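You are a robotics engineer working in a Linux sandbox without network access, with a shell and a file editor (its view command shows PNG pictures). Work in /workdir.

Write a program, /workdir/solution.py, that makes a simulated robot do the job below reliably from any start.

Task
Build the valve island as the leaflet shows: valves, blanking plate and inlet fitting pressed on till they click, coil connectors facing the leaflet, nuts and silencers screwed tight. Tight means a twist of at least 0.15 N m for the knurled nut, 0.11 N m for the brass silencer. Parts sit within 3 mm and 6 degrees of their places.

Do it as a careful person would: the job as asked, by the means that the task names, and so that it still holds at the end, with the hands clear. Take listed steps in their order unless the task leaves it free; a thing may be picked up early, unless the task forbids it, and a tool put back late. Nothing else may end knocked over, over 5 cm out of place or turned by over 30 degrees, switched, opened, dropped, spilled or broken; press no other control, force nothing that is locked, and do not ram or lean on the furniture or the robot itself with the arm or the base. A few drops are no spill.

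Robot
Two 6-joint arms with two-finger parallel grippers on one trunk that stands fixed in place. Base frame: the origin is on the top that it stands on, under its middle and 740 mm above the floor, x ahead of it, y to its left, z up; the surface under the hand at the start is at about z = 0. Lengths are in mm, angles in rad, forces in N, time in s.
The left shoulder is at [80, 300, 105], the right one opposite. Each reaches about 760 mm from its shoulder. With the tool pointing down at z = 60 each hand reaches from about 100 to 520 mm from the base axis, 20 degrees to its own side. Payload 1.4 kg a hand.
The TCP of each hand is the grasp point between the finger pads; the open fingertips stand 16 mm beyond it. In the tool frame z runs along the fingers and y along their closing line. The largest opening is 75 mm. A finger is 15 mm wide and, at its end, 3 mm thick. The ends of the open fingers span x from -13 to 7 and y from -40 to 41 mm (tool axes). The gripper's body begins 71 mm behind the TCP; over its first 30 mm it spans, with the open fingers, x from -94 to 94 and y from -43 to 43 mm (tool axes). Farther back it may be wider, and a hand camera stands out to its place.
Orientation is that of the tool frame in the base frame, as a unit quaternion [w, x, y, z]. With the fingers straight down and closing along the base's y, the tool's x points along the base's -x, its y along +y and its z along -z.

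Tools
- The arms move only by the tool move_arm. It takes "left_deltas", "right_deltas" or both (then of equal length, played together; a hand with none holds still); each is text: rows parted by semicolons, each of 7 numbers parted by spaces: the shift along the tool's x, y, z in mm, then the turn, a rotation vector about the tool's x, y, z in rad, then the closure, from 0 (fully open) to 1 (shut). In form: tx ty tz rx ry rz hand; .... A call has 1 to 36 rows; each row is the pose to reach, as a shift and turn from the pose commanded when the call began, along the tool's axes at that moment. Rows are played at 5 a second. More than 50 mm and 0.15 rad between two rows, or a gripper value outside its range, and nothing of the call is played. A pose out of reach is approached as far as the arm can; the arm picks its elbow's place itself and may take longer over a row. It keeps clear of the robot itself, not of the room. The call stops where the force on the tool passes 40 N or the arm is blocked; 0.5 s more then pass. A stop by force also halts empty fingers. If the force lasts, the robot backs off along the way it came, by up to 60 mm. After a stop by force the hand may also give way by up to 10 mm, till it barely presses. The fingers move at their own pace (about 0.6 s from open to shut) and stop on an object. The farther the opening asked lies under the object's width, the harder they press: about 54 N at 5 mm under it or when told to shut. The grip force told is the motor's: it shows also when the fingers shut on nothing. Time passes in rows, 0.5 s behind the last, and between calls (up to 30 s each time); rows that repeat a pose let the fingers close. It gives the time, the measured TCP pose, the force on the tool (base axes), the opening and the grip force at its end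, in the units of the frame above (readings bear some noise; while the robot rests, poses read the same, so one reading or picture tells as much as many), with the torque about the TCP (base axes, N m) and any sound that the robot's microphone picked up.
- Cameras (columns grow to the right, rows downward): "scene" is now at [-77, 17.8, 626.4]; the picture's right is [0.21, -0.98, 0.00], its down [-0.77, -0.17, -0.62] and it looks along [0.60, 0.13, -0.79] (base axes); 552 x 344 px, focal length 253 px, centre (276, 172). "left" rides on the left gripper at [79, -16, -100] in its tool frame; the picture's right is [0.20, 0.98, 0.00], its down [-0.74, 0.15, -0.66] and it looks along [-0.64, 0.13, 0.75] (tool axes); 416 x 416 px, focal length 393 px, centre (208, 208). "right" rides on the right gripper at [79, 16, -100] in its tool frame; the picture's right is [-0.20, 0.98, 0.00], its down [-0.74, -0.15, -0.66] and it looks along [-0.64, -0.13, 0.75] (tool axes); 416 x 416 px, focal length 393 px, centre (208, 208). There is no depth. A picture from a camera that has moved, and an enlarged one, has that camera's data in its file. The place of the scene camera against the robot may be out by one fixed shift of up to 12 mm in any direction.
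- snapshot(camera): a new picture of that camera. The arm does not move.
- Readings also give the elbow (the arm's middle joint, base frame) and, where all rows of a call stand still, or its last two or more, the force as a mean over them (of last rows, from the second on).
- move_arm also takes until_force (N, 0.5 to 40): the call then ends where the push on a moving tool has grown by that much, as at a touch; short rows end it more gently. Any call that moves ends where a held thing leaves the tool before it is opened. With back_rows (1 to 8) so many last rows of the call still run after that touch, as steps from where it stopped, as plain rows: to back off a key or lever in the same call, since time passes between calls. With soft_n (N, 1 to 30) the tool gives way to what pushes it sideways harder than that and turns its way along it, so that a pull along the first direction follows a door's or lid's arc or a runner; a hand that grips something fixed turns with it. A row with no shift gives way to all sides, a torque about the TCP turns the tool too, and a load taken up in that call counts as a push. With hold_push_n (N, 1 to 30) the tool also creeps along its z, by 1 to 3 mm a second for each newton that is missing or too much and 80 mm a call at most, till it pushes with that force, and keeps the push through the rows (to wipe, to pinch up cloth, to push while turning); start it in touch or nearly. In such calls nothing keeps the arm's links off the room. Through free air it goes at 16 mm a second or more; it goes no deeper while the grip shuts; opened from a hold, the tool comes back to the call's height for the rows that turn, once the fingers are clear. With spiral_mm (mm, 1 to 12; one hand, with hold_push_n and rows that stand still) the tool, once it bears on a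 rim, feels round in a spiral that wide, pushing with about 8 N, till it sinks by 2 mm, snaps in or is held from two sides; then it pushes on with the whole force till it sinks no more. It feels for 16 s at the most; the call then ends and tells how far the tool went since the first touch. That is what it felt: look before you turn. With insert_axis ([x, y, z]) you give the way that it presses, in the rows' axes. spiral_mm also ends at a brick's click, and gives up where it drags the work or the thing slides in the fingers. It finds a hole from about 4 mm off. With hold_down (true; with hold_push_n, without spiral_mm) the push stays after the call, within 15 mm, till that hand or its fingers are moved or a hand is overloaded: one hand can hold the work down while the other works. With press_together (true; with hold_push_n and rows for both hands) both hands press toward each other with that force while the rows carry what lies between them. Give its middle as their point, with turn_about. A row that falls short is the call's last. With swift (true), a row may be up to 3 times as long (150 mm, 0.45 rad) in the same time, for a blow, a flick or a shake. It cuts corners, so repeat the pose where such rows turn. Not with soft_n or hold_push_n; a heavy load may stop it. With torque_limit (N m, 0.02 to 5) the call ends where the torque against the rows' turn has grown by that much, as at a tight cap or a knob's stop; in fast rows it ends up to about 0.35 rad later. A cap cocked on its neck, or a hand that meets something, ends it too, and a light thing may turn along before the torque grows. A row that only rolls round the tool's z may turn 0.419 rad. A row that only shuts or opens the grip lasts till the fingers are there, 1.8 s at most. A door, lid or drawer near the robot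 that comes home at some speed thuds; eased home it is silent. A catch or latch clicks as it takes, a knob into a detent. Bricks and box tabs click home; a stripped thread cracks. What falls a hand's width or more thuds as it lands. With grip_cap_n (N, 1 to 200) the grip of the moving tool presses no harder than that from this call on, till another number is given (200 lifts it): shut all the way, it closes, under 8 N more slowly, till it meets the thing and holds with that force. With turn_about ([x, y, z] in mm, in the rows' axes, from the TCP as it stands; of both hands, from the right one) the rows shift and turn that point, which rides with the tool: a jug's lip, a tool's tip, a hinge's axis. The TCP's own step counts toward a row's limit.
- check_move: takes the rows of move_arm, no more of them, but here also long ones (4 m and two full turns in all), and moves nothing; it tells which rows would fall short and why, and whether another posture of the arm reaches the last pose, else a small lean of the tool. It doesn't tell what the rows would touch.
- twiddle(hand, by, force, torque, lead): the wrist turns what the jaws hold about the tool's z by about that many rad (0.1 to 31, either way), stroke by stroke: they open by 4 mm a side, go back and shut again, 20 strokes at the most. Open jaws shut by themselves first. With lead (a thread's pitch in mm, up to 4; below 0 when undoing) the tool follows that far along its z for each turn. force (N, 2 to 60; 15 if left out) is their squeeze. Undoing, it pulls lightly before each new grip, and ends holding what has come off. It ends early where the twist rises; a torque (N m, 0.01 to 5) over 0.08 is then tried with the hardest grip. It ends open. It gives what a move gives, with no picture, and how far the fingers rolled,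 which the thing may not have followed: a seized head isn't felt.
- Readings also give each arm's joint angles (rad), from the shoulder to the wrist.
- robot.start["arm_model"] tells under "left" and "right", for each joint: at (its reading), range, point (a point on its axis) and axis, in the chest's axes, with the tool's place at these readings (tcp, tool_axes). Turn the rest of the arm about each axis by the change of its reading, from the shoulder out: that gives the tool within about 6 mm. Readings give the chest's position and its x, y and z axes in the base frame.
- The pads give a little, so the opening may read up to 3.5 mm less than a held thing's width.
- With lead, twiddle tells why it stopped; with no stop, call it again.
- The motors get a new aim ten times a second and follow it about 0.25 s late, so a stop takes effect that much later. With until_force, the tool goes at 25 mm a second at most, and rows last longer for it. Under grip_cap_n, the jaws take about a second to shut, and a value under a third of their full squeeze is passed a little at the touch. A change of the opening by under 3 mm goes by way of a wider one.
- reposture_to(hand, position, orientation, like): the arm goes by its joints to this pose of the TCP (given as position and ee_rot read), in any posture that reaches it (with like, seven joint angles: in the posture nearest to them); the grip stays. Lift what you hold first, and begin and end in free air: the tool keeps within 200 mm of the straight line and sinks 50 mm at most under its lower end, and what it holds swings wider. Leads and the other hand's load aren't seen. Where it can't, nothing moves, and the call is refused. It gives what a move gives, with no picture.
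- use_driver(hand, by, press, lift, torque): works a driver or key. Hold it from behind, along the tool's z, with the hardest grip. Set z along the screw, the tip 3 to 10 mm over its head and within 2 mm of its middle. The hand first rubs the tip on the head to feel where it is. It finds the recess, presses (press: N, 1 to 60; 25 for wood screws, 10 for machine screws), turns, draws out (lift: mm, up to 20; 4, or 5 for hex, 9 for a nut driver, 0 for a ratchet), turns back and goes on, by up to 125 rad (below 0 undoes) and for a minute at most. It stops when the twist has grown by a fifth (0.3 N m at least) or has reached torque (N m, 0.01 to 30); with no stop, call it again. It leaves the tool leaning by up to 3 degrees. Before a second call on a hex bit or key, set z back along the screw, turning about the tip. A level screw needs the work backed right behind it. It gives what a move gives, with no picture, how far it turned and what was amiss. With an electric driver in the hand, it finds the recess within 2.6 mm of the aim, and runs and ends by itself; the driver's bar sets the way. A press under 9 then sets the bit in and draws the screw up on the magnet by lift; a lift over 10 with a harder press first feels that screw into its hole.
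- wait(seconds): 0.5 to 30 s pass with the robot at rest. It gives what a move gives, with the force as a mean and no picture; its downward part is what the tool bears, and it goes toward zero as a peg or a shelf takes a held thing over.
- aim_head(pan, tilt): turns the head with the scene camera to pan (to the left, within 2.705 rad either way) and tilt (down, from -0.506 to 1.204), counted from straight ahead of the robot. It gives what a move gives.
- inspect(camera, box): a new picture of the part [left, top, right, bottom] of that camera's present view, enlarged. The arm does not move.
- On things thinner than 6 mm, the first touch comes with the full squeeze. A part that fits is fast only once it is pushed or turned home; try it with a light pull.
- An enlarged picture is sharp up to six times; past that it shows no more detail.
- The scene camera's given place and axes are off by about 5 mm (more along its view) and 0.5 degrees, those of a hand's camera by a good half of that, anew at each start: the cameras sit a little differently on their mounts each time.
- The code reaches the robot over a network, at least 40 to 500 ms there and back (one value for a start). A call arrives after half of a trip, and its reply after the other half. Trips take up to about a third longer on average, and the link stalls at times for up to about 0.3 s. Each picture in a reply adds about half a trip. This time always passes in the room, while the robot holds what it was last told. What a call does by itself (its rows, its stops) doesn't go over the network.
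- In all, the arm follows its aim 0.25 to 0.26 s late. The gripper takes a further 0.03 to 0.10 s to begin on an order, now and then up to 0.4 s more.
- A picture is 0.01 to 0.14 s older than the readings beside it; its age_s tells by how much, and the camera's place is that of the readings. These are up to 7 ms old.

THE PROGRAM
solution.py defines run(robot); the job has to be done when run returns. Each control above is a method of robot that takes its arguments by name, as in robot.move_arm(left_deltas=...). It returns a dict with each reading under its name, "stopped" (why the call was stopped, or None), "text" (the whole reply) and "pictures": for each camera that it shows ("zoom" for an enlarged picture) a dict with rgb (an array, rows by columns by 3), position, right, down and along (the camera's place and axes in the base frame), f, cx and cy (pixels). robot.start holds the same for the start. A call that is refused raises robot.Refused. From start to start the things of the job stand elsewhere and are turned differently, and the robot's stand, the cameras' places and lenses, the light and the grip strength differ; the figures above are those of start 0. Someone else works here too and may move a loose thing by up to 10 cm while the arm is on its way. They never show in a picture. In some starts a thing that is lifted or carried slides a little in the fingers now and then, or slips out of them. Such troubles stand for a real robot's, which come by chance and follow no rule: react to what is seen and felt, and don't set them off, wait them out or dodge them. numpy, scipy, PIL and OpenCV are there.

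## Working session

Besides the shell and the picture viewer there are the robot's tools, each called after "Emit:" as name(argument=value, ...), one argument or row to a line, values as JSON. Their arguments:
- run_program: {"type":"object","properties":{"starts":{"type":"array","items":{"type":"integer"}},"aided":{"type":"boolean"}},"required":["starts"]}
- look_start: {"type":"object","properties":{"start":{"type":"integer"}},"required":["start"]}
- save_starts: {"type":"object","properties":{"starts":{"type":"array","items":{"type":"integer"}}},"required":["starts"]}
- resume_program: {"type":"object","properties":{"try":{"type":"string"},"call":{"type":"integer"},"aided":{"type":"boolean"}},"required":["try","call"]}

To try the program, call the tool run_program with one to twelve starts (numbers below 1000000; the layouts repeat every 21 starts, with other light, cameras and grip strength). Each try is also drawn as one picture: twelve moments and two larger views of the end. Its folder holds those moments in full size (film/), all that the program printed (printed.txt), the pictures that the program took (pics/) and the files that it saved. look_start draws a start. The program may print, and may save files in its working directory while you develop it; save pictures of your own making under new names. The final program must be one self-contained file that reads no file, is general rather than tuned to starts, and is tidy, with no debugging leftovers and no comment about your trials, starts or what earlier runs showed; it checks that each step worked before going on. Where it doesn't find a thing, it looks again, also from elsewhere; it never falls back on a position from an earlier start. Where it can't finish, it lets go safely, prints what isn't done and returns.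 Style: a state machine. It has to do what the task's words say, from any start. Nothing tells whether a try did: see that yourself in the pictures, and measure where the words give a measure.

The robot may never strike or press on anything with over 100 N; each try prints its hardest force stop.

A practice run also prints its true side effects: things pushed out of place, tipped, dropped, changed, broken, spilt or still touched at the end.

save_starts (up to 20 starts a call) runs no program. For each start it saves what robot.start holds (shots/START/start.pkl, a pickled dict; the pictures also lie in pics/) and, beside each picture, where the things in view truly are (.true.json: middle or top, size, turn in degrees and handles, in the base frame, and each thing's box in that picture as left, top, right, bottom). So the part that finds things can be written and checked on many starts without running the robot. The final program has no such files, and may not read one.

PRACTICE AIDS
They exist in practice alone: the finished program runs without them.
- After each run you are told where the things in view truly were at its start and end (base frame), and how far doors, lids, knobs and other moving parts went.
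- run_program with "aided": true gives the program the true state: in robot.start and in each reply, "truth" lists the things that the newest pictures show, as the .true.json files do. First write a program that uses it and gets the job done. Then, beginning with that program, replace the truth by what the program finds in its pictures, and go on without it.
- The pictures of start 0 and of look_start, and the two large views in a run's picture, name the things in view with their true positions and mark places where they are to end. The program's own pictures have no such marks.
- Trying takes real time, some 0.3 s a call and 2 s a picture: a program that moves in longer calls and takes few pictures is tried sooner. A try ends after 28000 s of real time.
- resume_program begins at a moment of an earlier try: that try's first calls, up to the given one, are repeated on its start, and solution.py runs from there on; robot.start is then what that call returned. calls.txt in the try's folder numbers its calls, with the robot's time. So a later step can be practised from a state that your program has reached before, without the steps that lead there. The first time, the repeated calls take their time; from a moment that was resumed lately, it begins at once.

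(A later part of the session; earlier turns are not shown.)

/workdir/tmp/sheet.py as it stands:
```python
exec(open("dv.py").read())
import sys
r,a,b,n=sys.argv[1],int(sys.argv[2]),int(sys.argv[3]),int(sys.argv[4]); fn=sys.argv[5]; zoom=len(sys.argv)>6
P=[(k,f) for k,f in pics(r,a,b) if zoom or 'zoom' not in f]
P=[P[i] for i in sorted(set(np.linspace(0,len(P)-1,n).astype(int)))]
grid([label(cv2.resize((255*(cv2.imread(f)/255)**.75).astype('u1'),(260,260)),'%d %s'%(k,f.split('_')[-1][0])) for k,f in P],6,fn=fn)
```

```bash
cd /workdir; grep -n "PATIENCE\|patience" solution.py; awk '/^class Job|^class Task|^class Build/{p=1} p' solution.py | head -420
```

```text
2446:PATIENCE, TROUBLE_COSTS = 220, 8
2460:        self.searches, self.peers_left, self.most_done, self.patience = 0, 0, 0, PATIENCE
2470:                self.patience -= 1
2474:                self.patience -= TROUBLE_COSTS
2477:                self.most_done, self.patience = done, PATIENCE
2478:            if state and self.patience <= -4 * TROUBLE_COSTS * bool(self.arm.load):
2593:                self.patience -= 4 * TROUBLE_COSTS
class Job:
    """Each state is the method of its name, and gives the next state. Trouble in any of them leads to RECOVER."""

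    def __init__(self, robot):
        self.robot, self.head = robot, Head(robot)
        self.world = World([Arm(robot, side) for side in ("left", "right")])
        self.worker = Worker(self.world.arms[0], self.world)
        self.slot = self.part = self.move = self.pushed = None
        self.searches, self.peers_left, self.most_done, self.patience = 0, 0, 0, PATIENCE

    @property
    def arm(self):
        return self.worker.arm

    def run(self, state=State.FIND_MANIFOLD):
        while state:
            try:
                state = getattr(self, state.name.lower())()
                self.patience -= 1
            except (*MISHAPS, self.robot.Refused) as trouble:
                print(f"Trouble in {state.name}: {trouble}")
                state = State.RECOVER
                self.patience -= TROUBLE_COSTS
            done = sum(slot.done for slot in self.world.slots)
            if done > self.most_done:
                self.most_done, self.patience = done, PATIENCE
            if state and self.patience <= -4 * TROUBLE_COSTS * bool(self.arm.load):
                state = State.FINISH

    # Keeping the arms out of the way

    def park(self, arm, posture=None):
        goal = arm.home if posture is None else posture
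        if np.abs(arm.q - goal).max() > 5 * DEG:
            Worker(arm, self.world).travel(goal)

    def employ(self, arm):
        """Parks the other arm. True if this one is ready for work, False if it has yet to be calibrated."""
        if arm is not self.arm:
            self.park(self.arm)
            self.worker = Worker(arm, self.world)
        return arm.calibrated

    # Getting to know the workplace

    def find_manifold(self):
        world, head = self.world, self.head
        pictures = itertools.chain([head.whole], (head.face(np.array([350, y, 0])) for y in (0, 250, -250)))
        rough = next((T for T in map(spot_manifold, pictures) if T is not None), None)
        if rough is not None:
            world.arms.sort(key=lambda arm: norm(arm.foot - rough[:3, 3]))
            world.arms[0].home = world.arms[0].swung_out
        for arm in world.arms:
            arm.anchor()
            arm.play([np.r_[arm.q[0], arm.home[1:]], arm.home])
        if rough is None:
            raise Trouble("no manifold in sight")
        head.face(rough[:3, 3])
        picture = head.picture(apply(rough, MANIFOLD.corners), 40)
        M = fit_manifold(picture, rough)
        if M is None:
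            raise Trouble("the manifold can't be made out")
        head.table, head.correction = table_colour(picture, M), shift(z=-M[2, 3])
        world.M = pose(rz(yaw_of(M)), M[:3, 3] * [1, 1, 0])
        world.fixtures = [(MANIFOLD, world.M, 4), (MANIFOLD_BASE, world.M, 4)]
        rack = find_rack(head.picture(apply(world.M, rectangle(-200, 200, 70, 170, 20)), 30), world.M)
        if rack is not None:
            world.fixtures.append((RACK, rack, 4))
        self.worker = Worker(world.arms[0], world)
        return State.READ_LEAFLET

    def read_leaflet(self):
        world = self.world
        for posture, margin in ((self.arm.swung_out, 50), (self.arm.swung_out, 120), (self.arm.drawn_in, 80)):
            self.park(self.arm, posture)
            picture = self.head.picture(apply(world.M, box(-250, 250, 220, 400, 0, 265).corners[[0, 1, 6, 7]]), margin)
            sheet = find_leaflet(picture, world.M)
            order = sheet is not None and read_order(self.head.picture(apply(sheet, [147, 65, 0]), 70), sheet)
            if order:
                world.fixtures.append((EASEL, pose(rz(yaw_of(sheet)), sheet[:3, 3] * [1, 1, 0]), 8))
                world.slots = island_slots(order)
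                return State.SURVEY
        raise Trouble("the leaflet can't be read")

    def scan_table(self, near, enough):
        """Goes with the head camera over what it has not seen of the table, from a point outward, till enough() holds."""
        world = self.world
        tiles = [apply(world.M, rectangle(x - 100, x + 100, y - 100, y + 100, 20))
                 for x in range(-600, 601, 200) for y in (-200, 0, 200)]
        for tile in sorted(tiles, key=lambda t: norm(t.mean(0) - near)):
            if not enough() and (world.likely[norm(world.cells() - tile.mean(0)) < 130] > 0.5).sum() > 2:
                world.notice(self.head, self.head.picture(tile, 45), tile.mean(0), 112)

    def survey(self):
        self.scan_table(apply(self.world.M, [-2000, 0, 0]), lambda: False)
        self.world.forget_surplus()
        return State.CALIBRATE

    def calibrate(self):
        """Has the hand look at the manifold from several postures; this also shows what lies behind it."""
        world, worker, arm = self.world, self.worker, self.arm
        worker.set_opening(FULL_OPENING)
        views = [(apply(world.M, [x, 20, DECK]), roll * DEG) for x, roll in ((-130, 0), (130, 0), (0, 50), (0, -50))]
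        for posture in (arm.q, arm.home, arm.drawn_in):
            if arm.mount_support < 0.72:
                self.park(arm, posture)
                arm.find_fingers()
        for target, roll in sorted(views[:2], key=lambda view: norm(view[0] - arm.foot)) + views[2:]:
            worker.travel(plan_view(world, arm, target, roll=roll))
            worker.sight(20 if arm.sightings else 32)
            if arm.sightings and world.missing():
                world.notice(arm, arm.picture(), target, 110)
        arm.calibrated = len(arm.sightings) >= 3
        if not arm.calibrated:
            raise Trouble(f"the {arm.side} hand doesn't find the manifold")
        return State.PEER if self.searches else State.SEARCH

    def last_seen(self):
        return self.world.M[:3, 3] if self.part is None else self.part.middle

    def search(self):
        """Looks for missing parts with the head, the arm out of the way now here and now there."""
        world, main = self.world, self.world.arms[0]
        if self.searches:
            world.grow_stale()
        self.employ(main)
        for posture in (main.stretched, main.swung_out, main.drawn_in) if self.searches else (main.drawn_in,):
            if world.missing():
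                with contextlib.suppress(NoWay):
                    self.park(main, posture)
                self.scan_table(self.last_seen(), lambda: not world.missing())
        self.searches, self.peers_left = self.searches + 1, 20 if self.searches else 10
        return State.PEER

    def peer(self):
        """Looks for missing parts with a hand: at a doubtful find, or at one of the places that the head could not see."""
        world = self.world
        if not world.missing():
            return State.CHOOSE
        if not self.peers_left:
            if self.slot and not any(p.kind == self.slot.kind for p in world.loose):
                self.patience -= 4 * TROUBLE_COSTS
                raise Trouble(f"no {self.slot.kind} is to be found")
            return State.CHOOSE
        find = next((p for p in world.doubtful() if not any(map(p.overlaps, world.not_found))), None)
        point = find.middle if find else world.hiding_place(self.last_seen())
        if not self.employ(self.arm_for(point)):
            return State.CALIBRATE
        self.peers_left -= not find
        world.looked_at(point)
        viewer, picture = self.view_of(point, find)
        found = world.notice(viewer, picture, point, 110, find)
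        if find and not any(p.overlaps(find) and p.quality > CERTAIN for p in found):
            world.not_found.append(find)
        lost = world.astray & set(world.missing())
        if lost and viewer is self.arm and world.cluttered(point):
            self.worker.look_round(point, lost)
        return State.PEER

    # Deciding

    def choose(self):
        """Picks the next part of the leaflet's present step, nearest first, and the way to handle it."""
        world = self.world
        world.heed_clicks(self.arm)
        world.forget_surplus()
        waiting = [s for s in world.slots if not s.done]
        if not waiting:
            return State.FINISH
        self.slot, self.pushed = min(waiting, key=lambda s: (s.step, not s.filled)), None
        if self.slot.filled:
            return State.VERIFY
        pairs = [(p, s) for p in world.loose for s in waiting if p.kind == s.kind and not s.filled]
        pairs.sort(key=lambda pair: norm(pair[0].middle - world.arms[0].foot))
        due = [(p, s) for p, s in pairs if s.step == self.slot.step]
        if not due:
            return State.SEARCH
        in_the_way = [(p, s) for p, s in pairs if any(0 < norm(p.middle - other.middle) < 120 for other, _ in due)]
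        choices = itertools.chain((self.bring_out(p, s) for p, s in pairs if not p.spaced),
                                  (self.take_on(p, s, aside=False) for p, s in due),
                                  (self.push_on(p) for p in dict(due)),
                                  (self.take_on(p, s, aside=True) for p, s in dict(in_the_way).items()))
        state = next(filter(None, choices), None)
        if state is None:
            due[0][0].checked = False
            raise Trouble(f"the {due[0][0].kind} can't be got at")
        return state

    def bring_out(self, part, slot):
        """The state that begins to bring a part into the open while it can still be got at; None if there is no need."""
        world = self.world
        coming = [(s.shape, world.M @ s.seat, 4) for s in world.slots
                  if not s.filled and s.step <= slot.step and s is not slot]
        move = plan_move(world, part, slot, True, coming)
        state = None
        if move is None or move.play < 2.8 or gap([(part.shape, part.T)], [(MANIFOLD, world.M)]) < 12:
            state = self.take_on(part, slot, slot.step > self.slot.step, 2.8 if move else 0) or self.push_on(part)
        part.spaced = state is None
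        return state

    def take_on(self, part, slot, aside, play=0):
        """The state that begins to move this part, or None if it can't be gripped with so much play."""
        self.part = part
        if not part.checked:
            return State.EXAMINE
        self.move = plan_move(self.world, part, slot, aside)
        if self.move is None or self.move.play < play:
            return None
        self.slot = slot
        return State.FETCH if self.employ(self.move.arm) else State.CALIBRATE

    def push_on(self, part):
        """The state that begins to push or rake this part to where it can be gripped, or None."""
        world = self.world
        arms = sorted(world.arms, key=lambda a: abs(norm(part.middle - a.foot) - 380))
        for arm in arms:
            if plan_push(arm, part, world.in_the_way_of(arm, part)):
                self.pushed = part
                return State.PUSH if self.employ(arm) else State.CALIBRATE
        arm = arms[0]
        raking = norm(part.middle - arm.foot) > 600 and plan_rake(world, arm, part)
        if not raking:
            return None
        (self.part, self.move), self.pushed = raking, part
        if not self.part.checked:
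            return State.EXAMINE
        return State.FETCH if self.employ(arm) else State.CALIBRATE

    def arm_for(self, point):
        """The arm that is best placed to look at a point."""
        return min(self.world.arms, key=lambda a: abs(norm(point - a.foot) - 330) - 150 * (a is self.arm))

    def view_of(self, point, part=None):
        """The hand, or where that can't see the point the head, and its picture of the point."""
        try:
            self.worker.face(point, part=part)
            return self.arm, self.arm.picture()
        except NoWay:
            self.park(self.arm, self.arm.drawn_in if abs(bearing(self.arm, point)) > 1 else None)
            return self.head, self.head.picture(point, 130)

    def examine(self):
        """Looks at the part from close by, which tells how it lies and whether it is still there."""
        world, part = self.world, self.part
        if not self.employ(self.arm_for(part.middle)):
            return State.CALIBRATE
        if part.stray:
            world.loose.remove(part)
            if self.worker.look_closely(part):
                return State.CHOOSE
        viewer, picture = self.view_of(part.middle, part)
        found = [p for p in world.notice(viewer, picture, part.middle, 120, part) if p.kind == part.kind]
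        near = [p for p in found if norm(p.middle - part.middle) < 45]
        for p in near:
            p.checked, p.spaced = True, part.spaced
        unclear = all(p.quality < PLAIN for p in near) if near else part.kind in world.missing()
        if unclear and part.kind in world.astray and viewer is self.arm and world.cluttered(part.middle):
            if self.worker.look_round(part.middle, [part.kind]):
                return State.CHOOSE
        if not any(map(part.overlaps, found)):
            world.not_found.append(part)
        return State.SEARCH if part.kind in world.missing() and not found else State.CHOOSE

    # Handling a loose part

    def push(self):
        """Pushes or rakes a part over the table, with the closed fingers or with the long part that they hold."""
        world, worker, arm, part = self.world, self.worker, self.arm, self.pushed
        obstacles = world.obstacles(part, arm) + ([(arm.load.shape, self.move.target, 3)] if arm.load else [])

        def plan():
            held = (self.move.width, [(arm.load.shape, arm.load.T)]) if arm.load else ()
            found = plan_push(arm, part, obstacles, *held) or plan_push(arm, part, obstacles, *held, margin=0.0)
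            if found is None:
                raise Trouble(f"the {part.kind} can't be pushed")
            return found

        part.checked, top = False, apply(part.T, part.shape.corners)[:, 2].max()
        if not arm.load:
            worker.set_opening(0)
        first = plan()
        worker.approach(first.tool, top + 12 - apply(first.tool, first.contact)[2])
        worker.locate(part, 16)
        push = plan()
        if apart(push.tool, first.tool) > 25:
            worker.approach(push.tool, top + 12 - apply(push.tool, push.contact)[2])
        for over in (16, 4) if push.riding else (16, 0):
            hover = arm.above(push.tool, [over])[0]
            worker.move(arm.line(arm.tool, arm.true_pose(hover), 4))
            arm.settle(arm.true_pose(hover), push.contact, 1.5, 2.5, 3 * DEG)
        if push.riding:
            arm.dip(8, push.contact)
        miss = apply(arm.tool, push.contact) - apply(push.tool, push.contact)
        path = arm.line(arm.tool, shift(*push.step + miss * UP) @ push.tool, 5)
        worker.move([arm.pushing(q, 3 * push.riding, push.contact) for q in [arm.q, *path]])
        part.T = shift(*push.step) @ part.T
        worker.rise(top + 15)
        return State.SET_DOWN if arm.load else State.CHOOSE

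    def fetch(self):
        world, worker, arm, part, move = self.world, self.worker, self.arm, self.part, self.move

        def hand():
            return (spun_like(part.T, move.source) if part.kind in ROUND else part.T) @ move.grip

        opening, play = best_opening(arm, hand(), move.width, world.obstacles(part, arm))
        for tool in (hand(), move.target @ move.grip):
            if not worker.may_take(tool):
                world.barred_poses[arm.side].append(tool)
                return State.CHOOSE
        world.failed_poses.append(hand())
        part.checked = False
        worker.set_opening(opening)
        over = max(hand()[2, 3], apply(part.T, part.shape.corners)[:, 2].max()) + 22 - hand()[2, 3]
        worker.approach(hand(), over, along_pads=True)
        worker.locate(part, 14)
        for stage in np.arange(min(over, 24), 0, -12 if play > 5 else -6):
            high = arm.true_pose(arm.above(hand(), [stage], along_pads=True)[0])
            worker.move(arm.line(arm.tool, high, 6))
            arm.settle(high, TIP, max(0.6, play / 4), 3.0, 2 * DEG)
            if stage == 12:
                worker.locate(part, 4)
        worker.move(arm.line(arm.tool, shift(z=1) @ hand(), 4))
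        arm.settle(hand(), PAD, 1.0, 1.2, 1.2 * DEG)
        if apart(arm.tool, hand()) > 10:
            raise Trouble(f"the fingers don't get round the {part.kind}")
        held = inv(arm.tool) @ part.T
        arm.grip([0])
        if not -4 < arm.width - move.width < (5 if part.kind in HEXAGONAL else 3):
            raise Trouble(f"the fingers did not close on the {part.kind}")
        world.loose.remove(part)
        planned = inv(hand()) @ part.T
        arm.load = Part(part.kind, nudge(planned, offset(held, planned) * [1, 0, 1, 0, 1, 0]), part.score, part.quality)
        worker.rise(45 if part.stray else 25)
        worker.measure_load()
        if part.stray or norm(arm.load.middle - apply(planned, part.shape.centre)) < 13:
            world.failed_poses.pop()
        else:
            move.call_off()
        return State.PUSH if self.pushed else State.INSERT if move.final else State.SET_DOWN

    def hand_at_target(self):
        """The tool's pose that brings the load, as it now sits in the fingers, to the move's target."""
        held = self.arm.load.T
        return self.move.target @ inv(spun_like(held, inv(self.move.grip)) if self.part.kind in ROUND else held)

    def set_down(self):
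        """Puts the load on the table; if it has turned in the fingers, the hand makes up for that as far as it can."""
        world, worker, arm, part = self.world, self.worker, self.arm, self.part
        planned, level = self.move.target @ self.move.grip, lowest([(part.shape, self.move.target)])

        def hand():
            for share in (1, 0.6, 0.3, 0):
                tool = nudge(planned, share * offset(self.hand_at_target(), planned))
                tool = shift(z=level - lowest([(part.shape, tool @ arm.load.T)])) @ tool
                q, room = arm.postures(shift(z=3) @ tool)
                if room > DEG and off_the_table(tool) and clearance(arm, q, world.obstacles(arm), arm.width + 4, 1) > 0:
                    break
            return tool

        worker.approach(hand(), 14)
        with contextlib.suppress(Trouble):
            worker.measure_load()
        worker.move(arm.line(arm.tool, shift(z=2) @ hand(), 4))
        for _ in range(3):
            before = arm.tool[2, 3]
            arm.dip(5, PAD)
            if before - arm.tool[2, 3] < 2.5:
                break
        T = arm.tool @ arm.load.T
        part.T, part.spaced = shift(z=-lowest([(part.shape, T)])) @ T, True
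        worker.let_go(world.obstacles(arm))
        world.loose.append(part)
        return State.EXAMINE

    # Building

    def insert(self):
        """Carries the part over its place and gets it onto its pins or stem, or into its hole."""
        worker, arm, slot = self.worker, self.arm, self.slot
        if clearance(arm, arm.solve(self.hand_at_target()), self.world.obstacles(arm), arm.width + 3, 1) < 0:
            raise Trouble(f"the {slot} has turned in the fingers")
        worker.approach(self.hand_at_target(), slot.meets_at - slot.rests_at + 12)
        worker.sight(12)
        ahead, depths = unit((arm.tool @ arm.mount)[:3, 2] * [1, 1, 0]), {}

        # A nut sinks only a little, so a shallow dip counts only once the places before and behind it are no deeper.
        for tries, spot in enumerate(((0, 0), (-1, 0), (1, 0), None, (0, 1), (0, -1), (-2, 0), (2, 0))):
            along, across = spot = spot or max(depths, key=depths.get)
            depths[spot] = worker.enter(slot, slot.catch * (along * ahead + across * np.cross(UP, ahead)))
            if slot.fast or depths[spot] > 0.8 * (slot.kind == "nut" and tries < 3) or not worker.lift_off(slot):
                return State.SEAT
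        raise Trouble(f"the {slot} does not go in")

    def seat(self):
        """Takes the part down to its place and pushes it home, or gives it its first turn."""
        world, worker, arm, slot = self.world, self.worker, self.arm, self.slot
        foot = arm.load.T[:3, 3]
        if slot.thread:
            arm.push(STARTING_PUSH, foot)
            centre, obstacles = (arm.tool @ arm.load.T)[:3, 3], world.obstacles(arm)
            tools = [about(rz(-a * DEG), centre) @ arm.tool for a in np.arange(0, 181, 7.5)]
            postures, room = arm.postures(np.array(tools))
            clear = [r > DEG and clearance(arm, q, obstacles, arm.width + 8, 3) >= 2 for q, r in zip(postures, room)]
            tools = tools[:1 + np.cumprod(clear[1:]).sum()]
            worker.stroke(tools, 1, STARTING_PUSH)
        elif not slot.fast and not slot.snapped:
            worker.move(arm.line(arm.tool, worker.hand_for(shift(z=-1) @ worker.local @ slot.seat), 3))
            worker.bear_down(slot, foot)
            slot.fast |= not slot.clicks
        worker.let_go(world.obstacles(arm))
        world.heed_clicks(arm, slot)
        slot.filled = True
        if slot.kind == "nut":
            slot.under.done = False
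        return State.CHOOSE

    def verify(self):
        """Looks at a part on the island: is it there, and does it have to be pressed, screwed or turned straight?"""
        world, slot = self.world, self.slot
```

```bash
cd /workdir; ./py tmp/sheet.py 054_start341 877 1185 36 tmp/a.png z; sed -n '860,935p' runs/054_start341/calls.txt | tr '\n' ';'; cat src/h_world.py
```

```text
860 1103.7 s check_move;861 1110.7 s move_arm;862 1110.7 s snapshot;863 1112.0 s check_move;864 1119.1 s move_arm;865 1119.2 s inspect;866 1120.2 s check_move;867 1127.1 s move_arm;868 1127.2 s snapshot;869 1128.3 s check_move;870 1135.5 s move_arm;871 1135.5 s inspect;872 1136.5 s check_move;873 1143.5 s move_arm;874 1143.5 s snapshot;875 1144.5 s check_move;876 1151.7 s move_arm;877 1151.8 s inspect;878 1152.6 s check_move;879 1159.6 s move_arm;880 1159.6 s snapshot;881 1160.7 s check_move;882 1167.9 s move_arm;883 1168.0 s inspect;884 1169.0 s check_move;885 1176.0 s move_arm;886 1176.2 s snapshot;887 1177.2 s check_move;888 1184.4 s move_arm;889 1184.5 s inspect;890 1185.3 s check_move;891 1192.3 s move_arm;892 1192.3 s snapshot;893 1193.4 s check_move;894 1200.5 s move_arm;895 1200.6 s inspect;896 1201.4 s check_move;897 1208.4 s move_arm;898 1208.5 s snapshot;899 1209.5 s check_move;900 1216.7 s move_arm;901 1216.8 s inspect;902 1217.6 s check_move;903 1224.6 s move_arm;904 1224.6 s snapshot;905 1225.6 s check_move;906 1232.7 s move_arm;907 1232.8 s inspect;908 1233.7 s check_move;909 1240.6 s move_arm;910 1240.7 s snapshot;911 1241.8 s check_move;912 1249.0 s move_arm;913 1249.1 s inspect;914 1249.9 s check_move;915 1256.9 s move_arm;916 1257.0 s snapshot;917 1257.7 s check_move;918 1264.9 s move_arm;919 1265.0 s inspect;920 1265.7 s check_move;921 1272.7 s move_arm;922 1272.8 s snapshot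;923 1273.9 s check_move;924 1281.0 s move_arm;925 1281.1 s inspect;926 1282.0 s check_move;927 1289.0 s move_arm;928 1289.0 s snapshot;929 1290.1 s check_move;930 1297.2 s move_arm;931 1297.3 s inspect;932 1298.2 s check_move;933 1305.2 s move_arm;934 1305.2 s snapshot;935 1306.0 s check_move;# ----------------------------------------------------------------------------------------------------------
# What is known of the workplace
# ----------------------------------------------------------------------------------------------------------

# How high over its place a part first meets the pins, the hole or the stem, and from how far aside these catch it.
MEETS_AT = {"silencer": 9.0, "fitting": 13.0, "coil": 38.0, "nut": 10.0}
CATCHES_FROM = {"coil": 1.8, "nut": 2.4}

# Tightening the nut drags a coil clockwise, so it is put on turned a little the other way.
COIL_LEAD = 1 * DEG

# The forces, in N, with which a part is pushed home, one after the other; a valve may be a tight fit.
PUSHES = {"coil": (3,), "fitting": (3, 5, 7, 10, 14), "plate": (4, 7, 10, 15, 20),
          **dict.fromkeys(VALVE_COLOURS, (5, 9, 14, 19, 24, 29))}

# Of those that are screwed: the thread's length and pitch, how high up the fingertips take them, and N m for tight.
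Thread = collections.namedtuple("Thread", "length pitch grip_height tight")
THREADS = {"silencer": Thread(5.0, 1.67, 20.0, 0.11), "nut": Thread(8.0, 1.25, 4.5, 0.15)}

CELL, BENCH_FRONT, BENCH_END = 10.0, -350.0, 680.0
CELLS_X, CELLS_Y = np.arange(-700, 701, CELL), np.arange(-400, 401, CELL)


class Slot:
    """A place on the island, in the manifold's frame, and the leaflet's step in which it is filled."""

    def __init__(self, step, kind, x, y, z, under=None):
        self.step, self.kind, self.shape, self.under = step, kind, SHAPES[kind], under
        self.seat = pose(rz(COIL_LEAD * (kind == "coil")), (x, y, z))
        self.meets_at, self.catch, self.thread = MEETS_AT.get(kind, 7.2), CATCHES_FROM.get(kind, 1.2), THREADS.get(kind)
        self.rests_at = self.thread.length if self.thread else 0.0
        self.clicks, self.pushes = not self.thread and kind != "coil", PUSHES.get(kind, ())
        self.filled = self.fast = self.done = self.snapped = False
        self.standing, self.or_else, self.mendings, self.twist = self.rests_at, [], 0, 0.0

    def __str__(self):
        name = self.kind + " valve" * (self.kind in VALVE_COLOURS)
        return f"{name} on the {self.under}" if self.under else name


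def island_slots(order):
    slots = [Slot(2, "silencer", x, 0, DECK - 9) for x in EXHAUSTS] + [Slot(3, "fitting", INLET, 0, DECK - 14)]
    for x, kind in zip(STATIONS, order):
        slots.append(Slot(3 if kind == "plate" else 4, kind, x, 0, DECK))
        if kind != "plate":
            slots.append(Slot(5, "coil", x, STEM_Y - COIL_HOLE_Y, DECK + 28, slots[-1]))
            slots.append(Slot(6, "nut", x, STEM_Y, DECK + 56, slots[-1]))
    return sorted(slots, key=lambda s: s.step)


class World:
    """Things are (shape, pose, how far in mm the pose may be off). Parts of the kinds `astray` may lie anywhere."""

    def __init__(self, arms):
        self.arms, self.M = arms, None
        self.fixtures, self.slots, self.loose = [], [], []
        self.not_found, self.failed_poses, self.barred_poses = [], [], {arm.side: [] for arm in arms}
        self.astray, self.catches = set(), 0

        # For each cell of the table: whether it was ever seen bare, and how likely a missing part is there.
        self.bare = np.zeros((len(CELLS_Y), len(CELLS_X)), bool)
        self.likely = np.ones(self.bare.shape, np.float32)

    def fixed_things(self, but=()):
        things = self.fixtures + [(s.shape, self.M @ s.seat, 4) for s in self.slots if s.filled and s not in but]
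        for arm in self.arms:
            if arm not in but:
                things += [(shape, T, 10) for shape, T in [(FOOT, shift(*arm.foot)), *arm.body(arm.q, arm.width)]]
        return things + [(POLE, self.arms[0].stand, 12)]

    def obstacles(self, *but):
        """All things but these arms, parts and slots."""
        return self.fixed_things(but) + [(p.shape, p.T, 3) for p in self.loose if p not in but] + [(BACK_BOARD, self.M, 8)]

    def in_the_way_of(self, arm, *but):
        """The obstacles that an arm will have once the other one is parked."""
        other = next(a for a in self.arms if a is not arm)
        parked = [(FOOT, shift(*other.foot)), *other.body(other.home, other.width)]
        return self.obstacles(*but, *self.arms) + [(shape, T, 10) for shape, T in parked]

    def island(self):
        """The manifold with the parts on it that can sit in one way only, and the other parts on it."""
        exact = [s for s in self.slots if s.done and s.clicks and s.kind not in ROUND]
        solids = [solid.moved(s.seat) for s in exact for solid in s.shape.solids]
        marks = [(apply(s.seat, ring), colour) for s in exact for ring, colour in s.shape.marks]
        others = [(s.shape, self.M @ s.seat, 1.5) for s in self.slots if s.filled and s not in exact]
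        return Shape(MANIFOLD.solids + solids, MANIFOLD.marks + marks), others

    def heed_clicks(self, arm, in_hand=None):
        """Takes in which catches have taken hold or let go, going by where the hand was."""
        while arm.clicks:
            point, sound = arm.clicks.pop(0)
            self.catches += 1 if sound == "snap" else -1
            slots = [s for s in self.slots if s.clicks and (s.filled or s is in_hand)]
            slots.sort(key=lambda s: abs(apply(inv(self.M @ s.seat), point)[0]))
            if sound == "pop":
                self.suspect(slots)
            elif slots:
                slots[0].fast, slots[0].snapped, slots[0].or_else = True, True, []

    @staticmethod
    def suspect(slots):
        """One of these has let go. The first is pressed anew, and only if that stays silent the next."""
        slots = [s for s in slots if s.fast]
        if slots:
            slots[0].fast, slots[0].done, slots[0].or_else = False, False, slots[1:]

    def left_over(self, kind):
        return COUNTS[kind] - sum(s.filled and s.kind == kind for s in self.slots)

    def missing(self):
        """The kinds of which fewer loose parts are known than there must be."""
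        return [k for k in SHAPES if sum(p.kind == k and p.quality > CERTAIN for p in self.loose) < self.left_over(k)]

    def doubtful(self):
        """The uncertain finds that may be missing parts."""
        return [p for p in self.loose if p.quality <= CERTAIN and p.kind in self.missing()]

    def notice(self, viewer, picture, centre, span, in_doubt=None):
        """Takes in what a picture shows of the table within a square round the centre, and gives the parts there.

        in_doubt: a part that is to be forgotten unless it is found anew.
        """
        def in_view(part):
            inside = np.abs((part.middle - centre) @ self.M[:3, :2]).max() < span
            return inside and picture.shows(picture.project(apply(part.T, part.shape.rim))).mean() > 0.7

        known = self.fixed_things([viewer]) + [(OUTLETS, self.M, 2)] + (viewer.covers(2) if viewer in self.arms else [])
        evidence = Evidence(picture, viewer.table, centre, known)
        pixels = plane_pixels(evidence.picture, self.M, CELLS_X, CELLS_Y)
        shown, covered = evidence.picture.shows(pixels), sample(np.float32(evidence.covered), pixels) > 0.3
        like_table = sample(evidence.table, pixels) > 0.7
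        self.bare |= shown & like_table & ~covered
        self.likely[shown] *= np.where(like_table, 0.3 * covered, 3 - 2 * covered)[shown]
        self.loose = [p for p in self.loose if not (in_view(p) and evidence.denies(p.shape, p.T))]
        kinds, expected = filter(self.left_over, SHAPES), list(filter(in_view, self.loose))
        found = list(filter(in_view, find_parts(evidence, kinds, centre, 1.4 * span, expected)))
        for part, former in itertools.product(found, expected):
            if part.kind == former.kind in self.astray and part.overlaps(former):
                part.turn_like(former)
        self.loose = [p for p in self.loose if p is not in_doubt]
        for part in found:
            rivals = [p for p in self.loose if p.overlaps(part)]
            if all(part.merit > p.merit * (0.5 if p.kind == part.kind else 1) for p in rivals):
                self.loose = [p for p in self.loose if p not in rivals] + [part]
                for same in (p for p in rivals if p.kind == part.kind and apart(p.T, part.T) < 8):
                    part.checked, part.spaced = same.checked, same.spaced
        for part in found:
            if part in self.doubtful() or part.kind in self.astray and part.quality < PLAIN:
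                part.confirm(viewer.picture(apply(part.T, part.shape.corners), 12), known)
        return [p for p in found if p in self.loose]

    def grow_stale(self):
        """Things have moved: a missing part may be anywhere, and a new find counts for more than an old one."""
        self.likely[:], self.not_found = 1, []
        for part in self.loose:
            part.score /= 4

    def trust(self, part):
        """A find counts less where a close look has found nothing before."""
        return part.quality / (1 + sum(map(part.overlaps, self.not_found)))

    def forget_surplus(self):
        """Keeps as many of each kind as there must be."""
        ranked = sorted(self.loose, key=self.trust, reverse=True)
        self.loose = [p for kind in SHAPES for p in [p for p in ranked if p.kind == kind][:self.left_over(kind)]]

    def seek_strays(self, viewer, pictures, kind, centre, span):
        """What looks like such a part, on or against other things, in pictures from several sides; the best first."""
        fixed = self.fixtures + [(OUTLETS, self.M, 2)] + [(FOOT, shift(*arm.foot), 2) for arm in self.arms]
        fixed += [(s.shape, self.M @ s.seat, 2) for s in self.slots if s.filled]
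        fixed += [(p.shape, p.T, 2) for p in self.loose if p.quality > (PLAIN if p.kind == kind else CERTAIN)]
        found = find_strays([Novelty(p, viewer.table, centre, fixed + p.covers) for p in pictures], kind, centre, fixed, span)
        trace("stray", kind, span, [(part.quality, part.middle, math.acos(part.T[2, 2]) / DEG) for part in found[:3]])
        show("stray", pictures, [(part.shape, part.T) for part in found[:2]], (kind, centre, fixed, viewer.table, span))
        return found

    def take_in_stray(self, part):
        """A silencer or a nut may have fallen right onto its thread; any other part counts as loose."""
        self.loose = [p for p in self.loose if p.kind != part.kind or p.quality > PLAIN or norm(p.middle - part.middle) > 150]
        for slot in self.slots:
            x, y, z = (inv(self.M @ slot.seat) @ part.T)[:3, 3]
            if slot.kind == part.kind and slot.thread and upright(part.T) and math.hypot(x, y) < 4 and z < slot.meets_at:
                slot.filled = True
                return
        part.checked, part.stray, part.spaced = True, True, lowest([(part.shape, part.T)]) > 5
        self.loose.append(part)

    def cells(self):
        return apply(self.M, np.dstack(np.meshgrid(CELLS_X, CELLS_Y, 0)))

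    def cleared_under(self, grid, things):
        for shape, T, *_ in things:
            fill(grid, (apply(inv(self.M) @ T, shape.corners)[:, :2] - [CELLS_X[0], CELLS_Y[0]]) / CELL, 0)
        return grid

    def hiding_place(self, near):
        """Where a missing part most likely lies, rather near a point than far from it."""
        aloft, points = bool(self.astray & set(self.missing())), self.cells()
        taken = [(p.shape, p.T) for p in self.loose] + [t for t in self.fixtures if t[0] is EASEL or not aloft]
        likely = self.cleared_under(cv2.erode(self.likely.clip(0, 3), np.ones((2, 2))), taken)
        likely *= np.min([norm(points - arm.foot) for arm in self.arms], 0) < 790
        likely *= (CELLS_Y[:, None] > BENCH_FRONT) & (np.abs(CELLS_X) < BENCH_END) & (norm(points) > 60)
        worth = cv2.GaussianBlur(likely, (0, 0), 4) ** 0.5 / (1 + (norm(points - near) / 300) ** 2)
        place = points.reshape(-1, 3)[worth.argmax()]
        return place + aloft * self.ground(place) * UP

    def ground(self, place):
        """About how high a thing comes to lie that falls there."""
        return DECK * (MANIFOLD.distance(apply(inv(self.M), [place * [1, 1, 0]]))[0] < 30)

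    def looked_at(self, place):
        around = norm((self.cells() - place)[..., :2]) < 85
        self.likely[around] = 0.01 * self.likely[around].clip(0, 1)

    def cluttered(self, place):
        """Whether there is anything near a place that a part could lie on or lean against."""
        things = self.fixtures + [(p.shape, p.T) for p in self.loose] + [(FOOT, shift(*arm.foot)) for arm in self.arms]
        return any(shape.distance(apply(inv(T), [place]))[0] < 90 for shape, T, *_ in things)

    def free_spots(self, part):
        """A few places on the bare table where this part could be set down, within easy reach of one arm or both."""
        free = self.cleared_under(cv2.morphologyEx(np.uint8(self.bare), cv2.MORPH_CLOSE, disc(2)),
                                  self.obstacles(part, *self.arms) + [(FOOT, shift(*arm.foot)) for arm in self.arms])
        room = CELL * cv2.distanceTransform(np.pad(free, 1), cv2.DIST_L2, 5)[1:-1, 1:-1].ravel()
        points = self.cells().reshape(-1, 3)
        near, far = (norm(points - arm.foot) for arm in self.arms)
        worth = 3 * np.minimum(room, part.shape.radius + 45) - 0.1 * norm(points - part.middle)
        worth[(room < part.shape.radius + 12) | (norm(points - POLE.centre * [1, 1, 0]) < 230) | (points[:, 0] < 0)] = -np.inf
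        spots = []
        for strain in (np.abs(near - 300), np.maximum(near, far), np.abs(near - 420), np.abs(near - 340)):
            best = np.argmax(worth - 0.6 * strain)
            if np.isfinite(worth[best]):
                spots.append(points[best])
                worth[norm(points - points[best]) < 60] = -np.inf
        return spots
```

View /workdir/tmp/a.png

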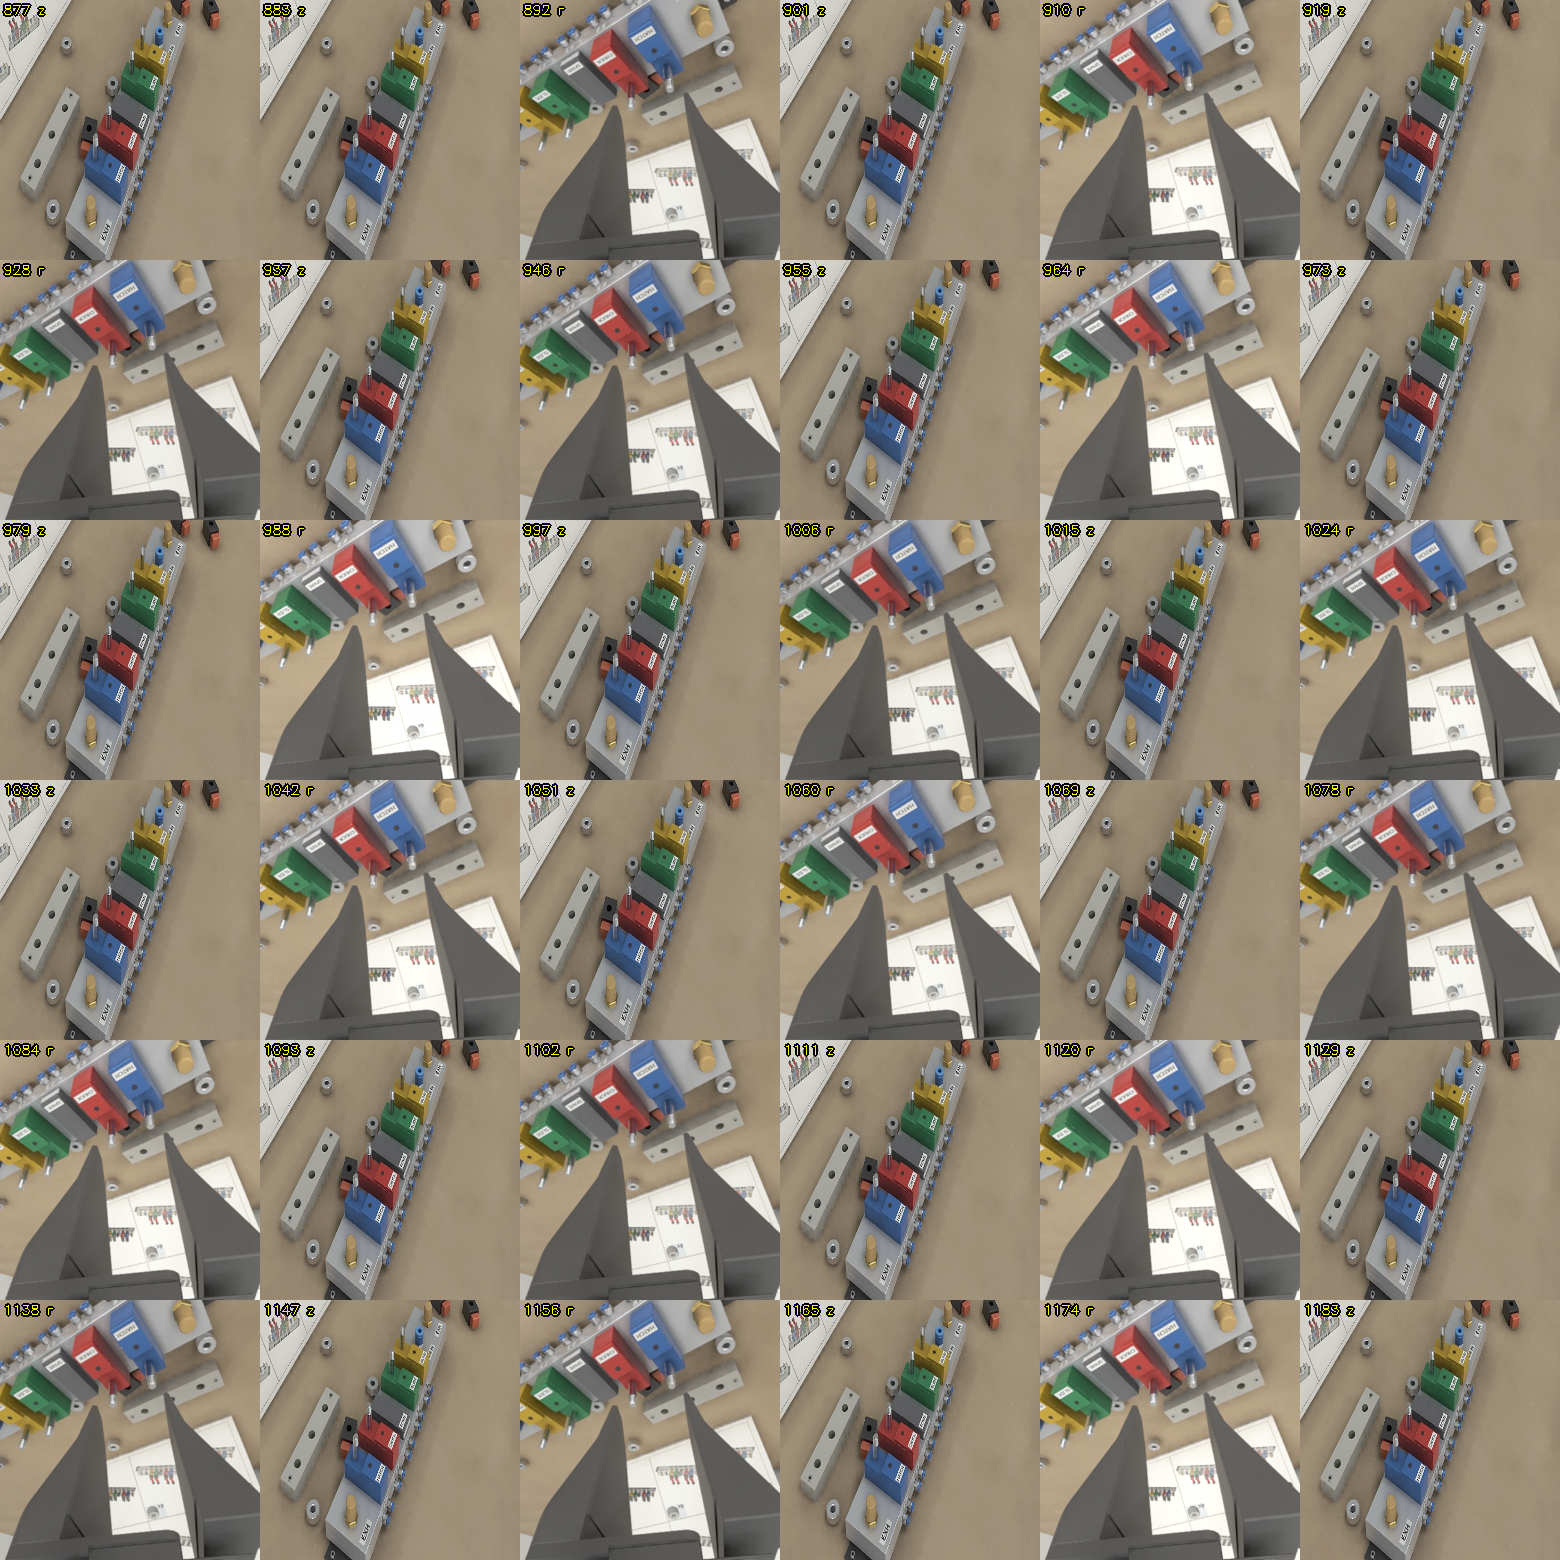

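View /workdir/runs/054_start348/film.png

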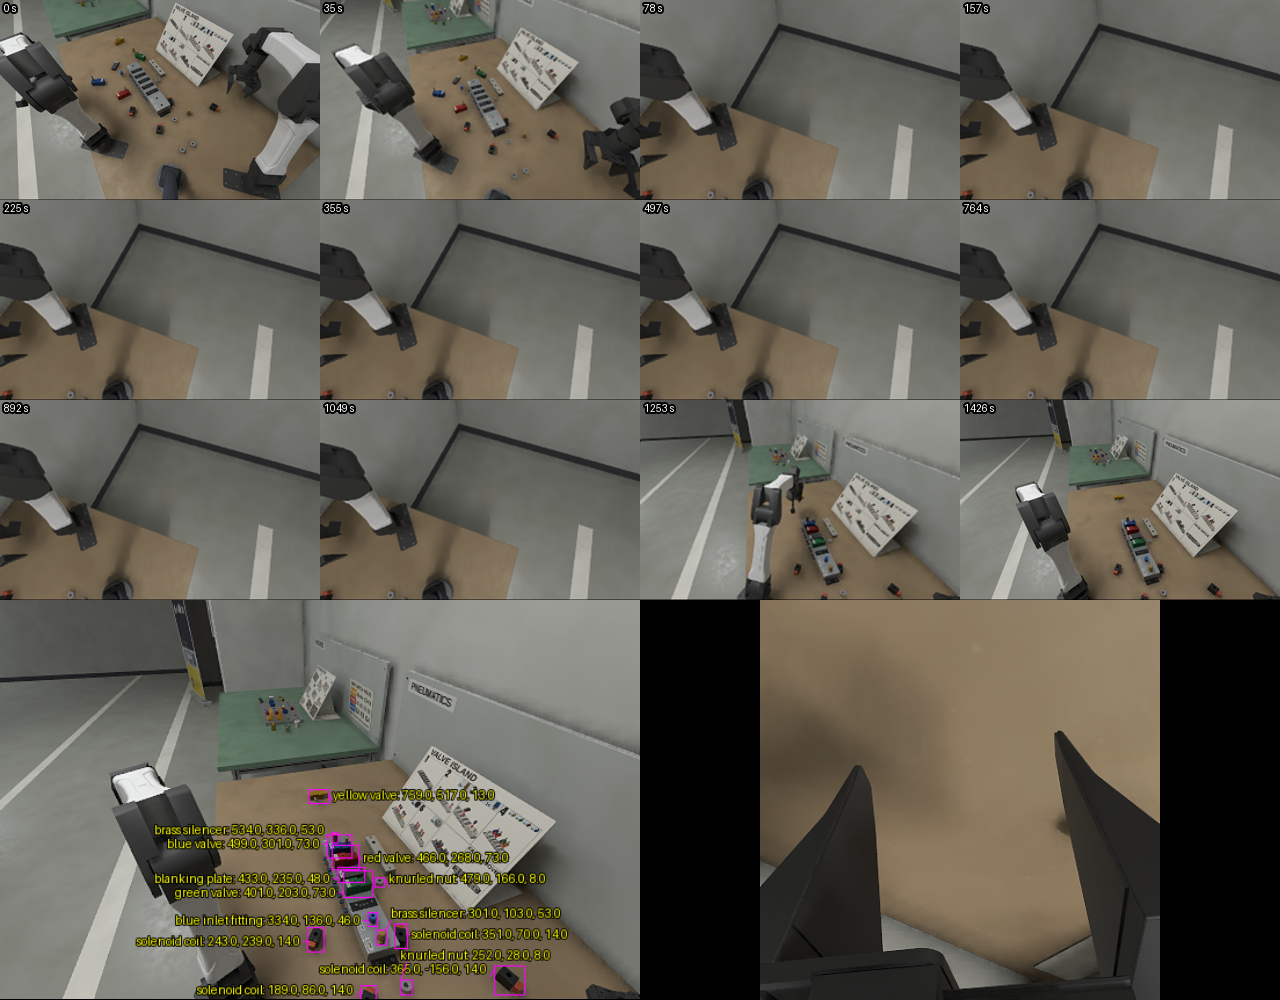

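Emit:
save_starts(
  starts=[341],
)

```text
shots/341: start.pkl, pics/000_scene.true.json, pics/000_right.true.json, pics/000_left.true.json
```

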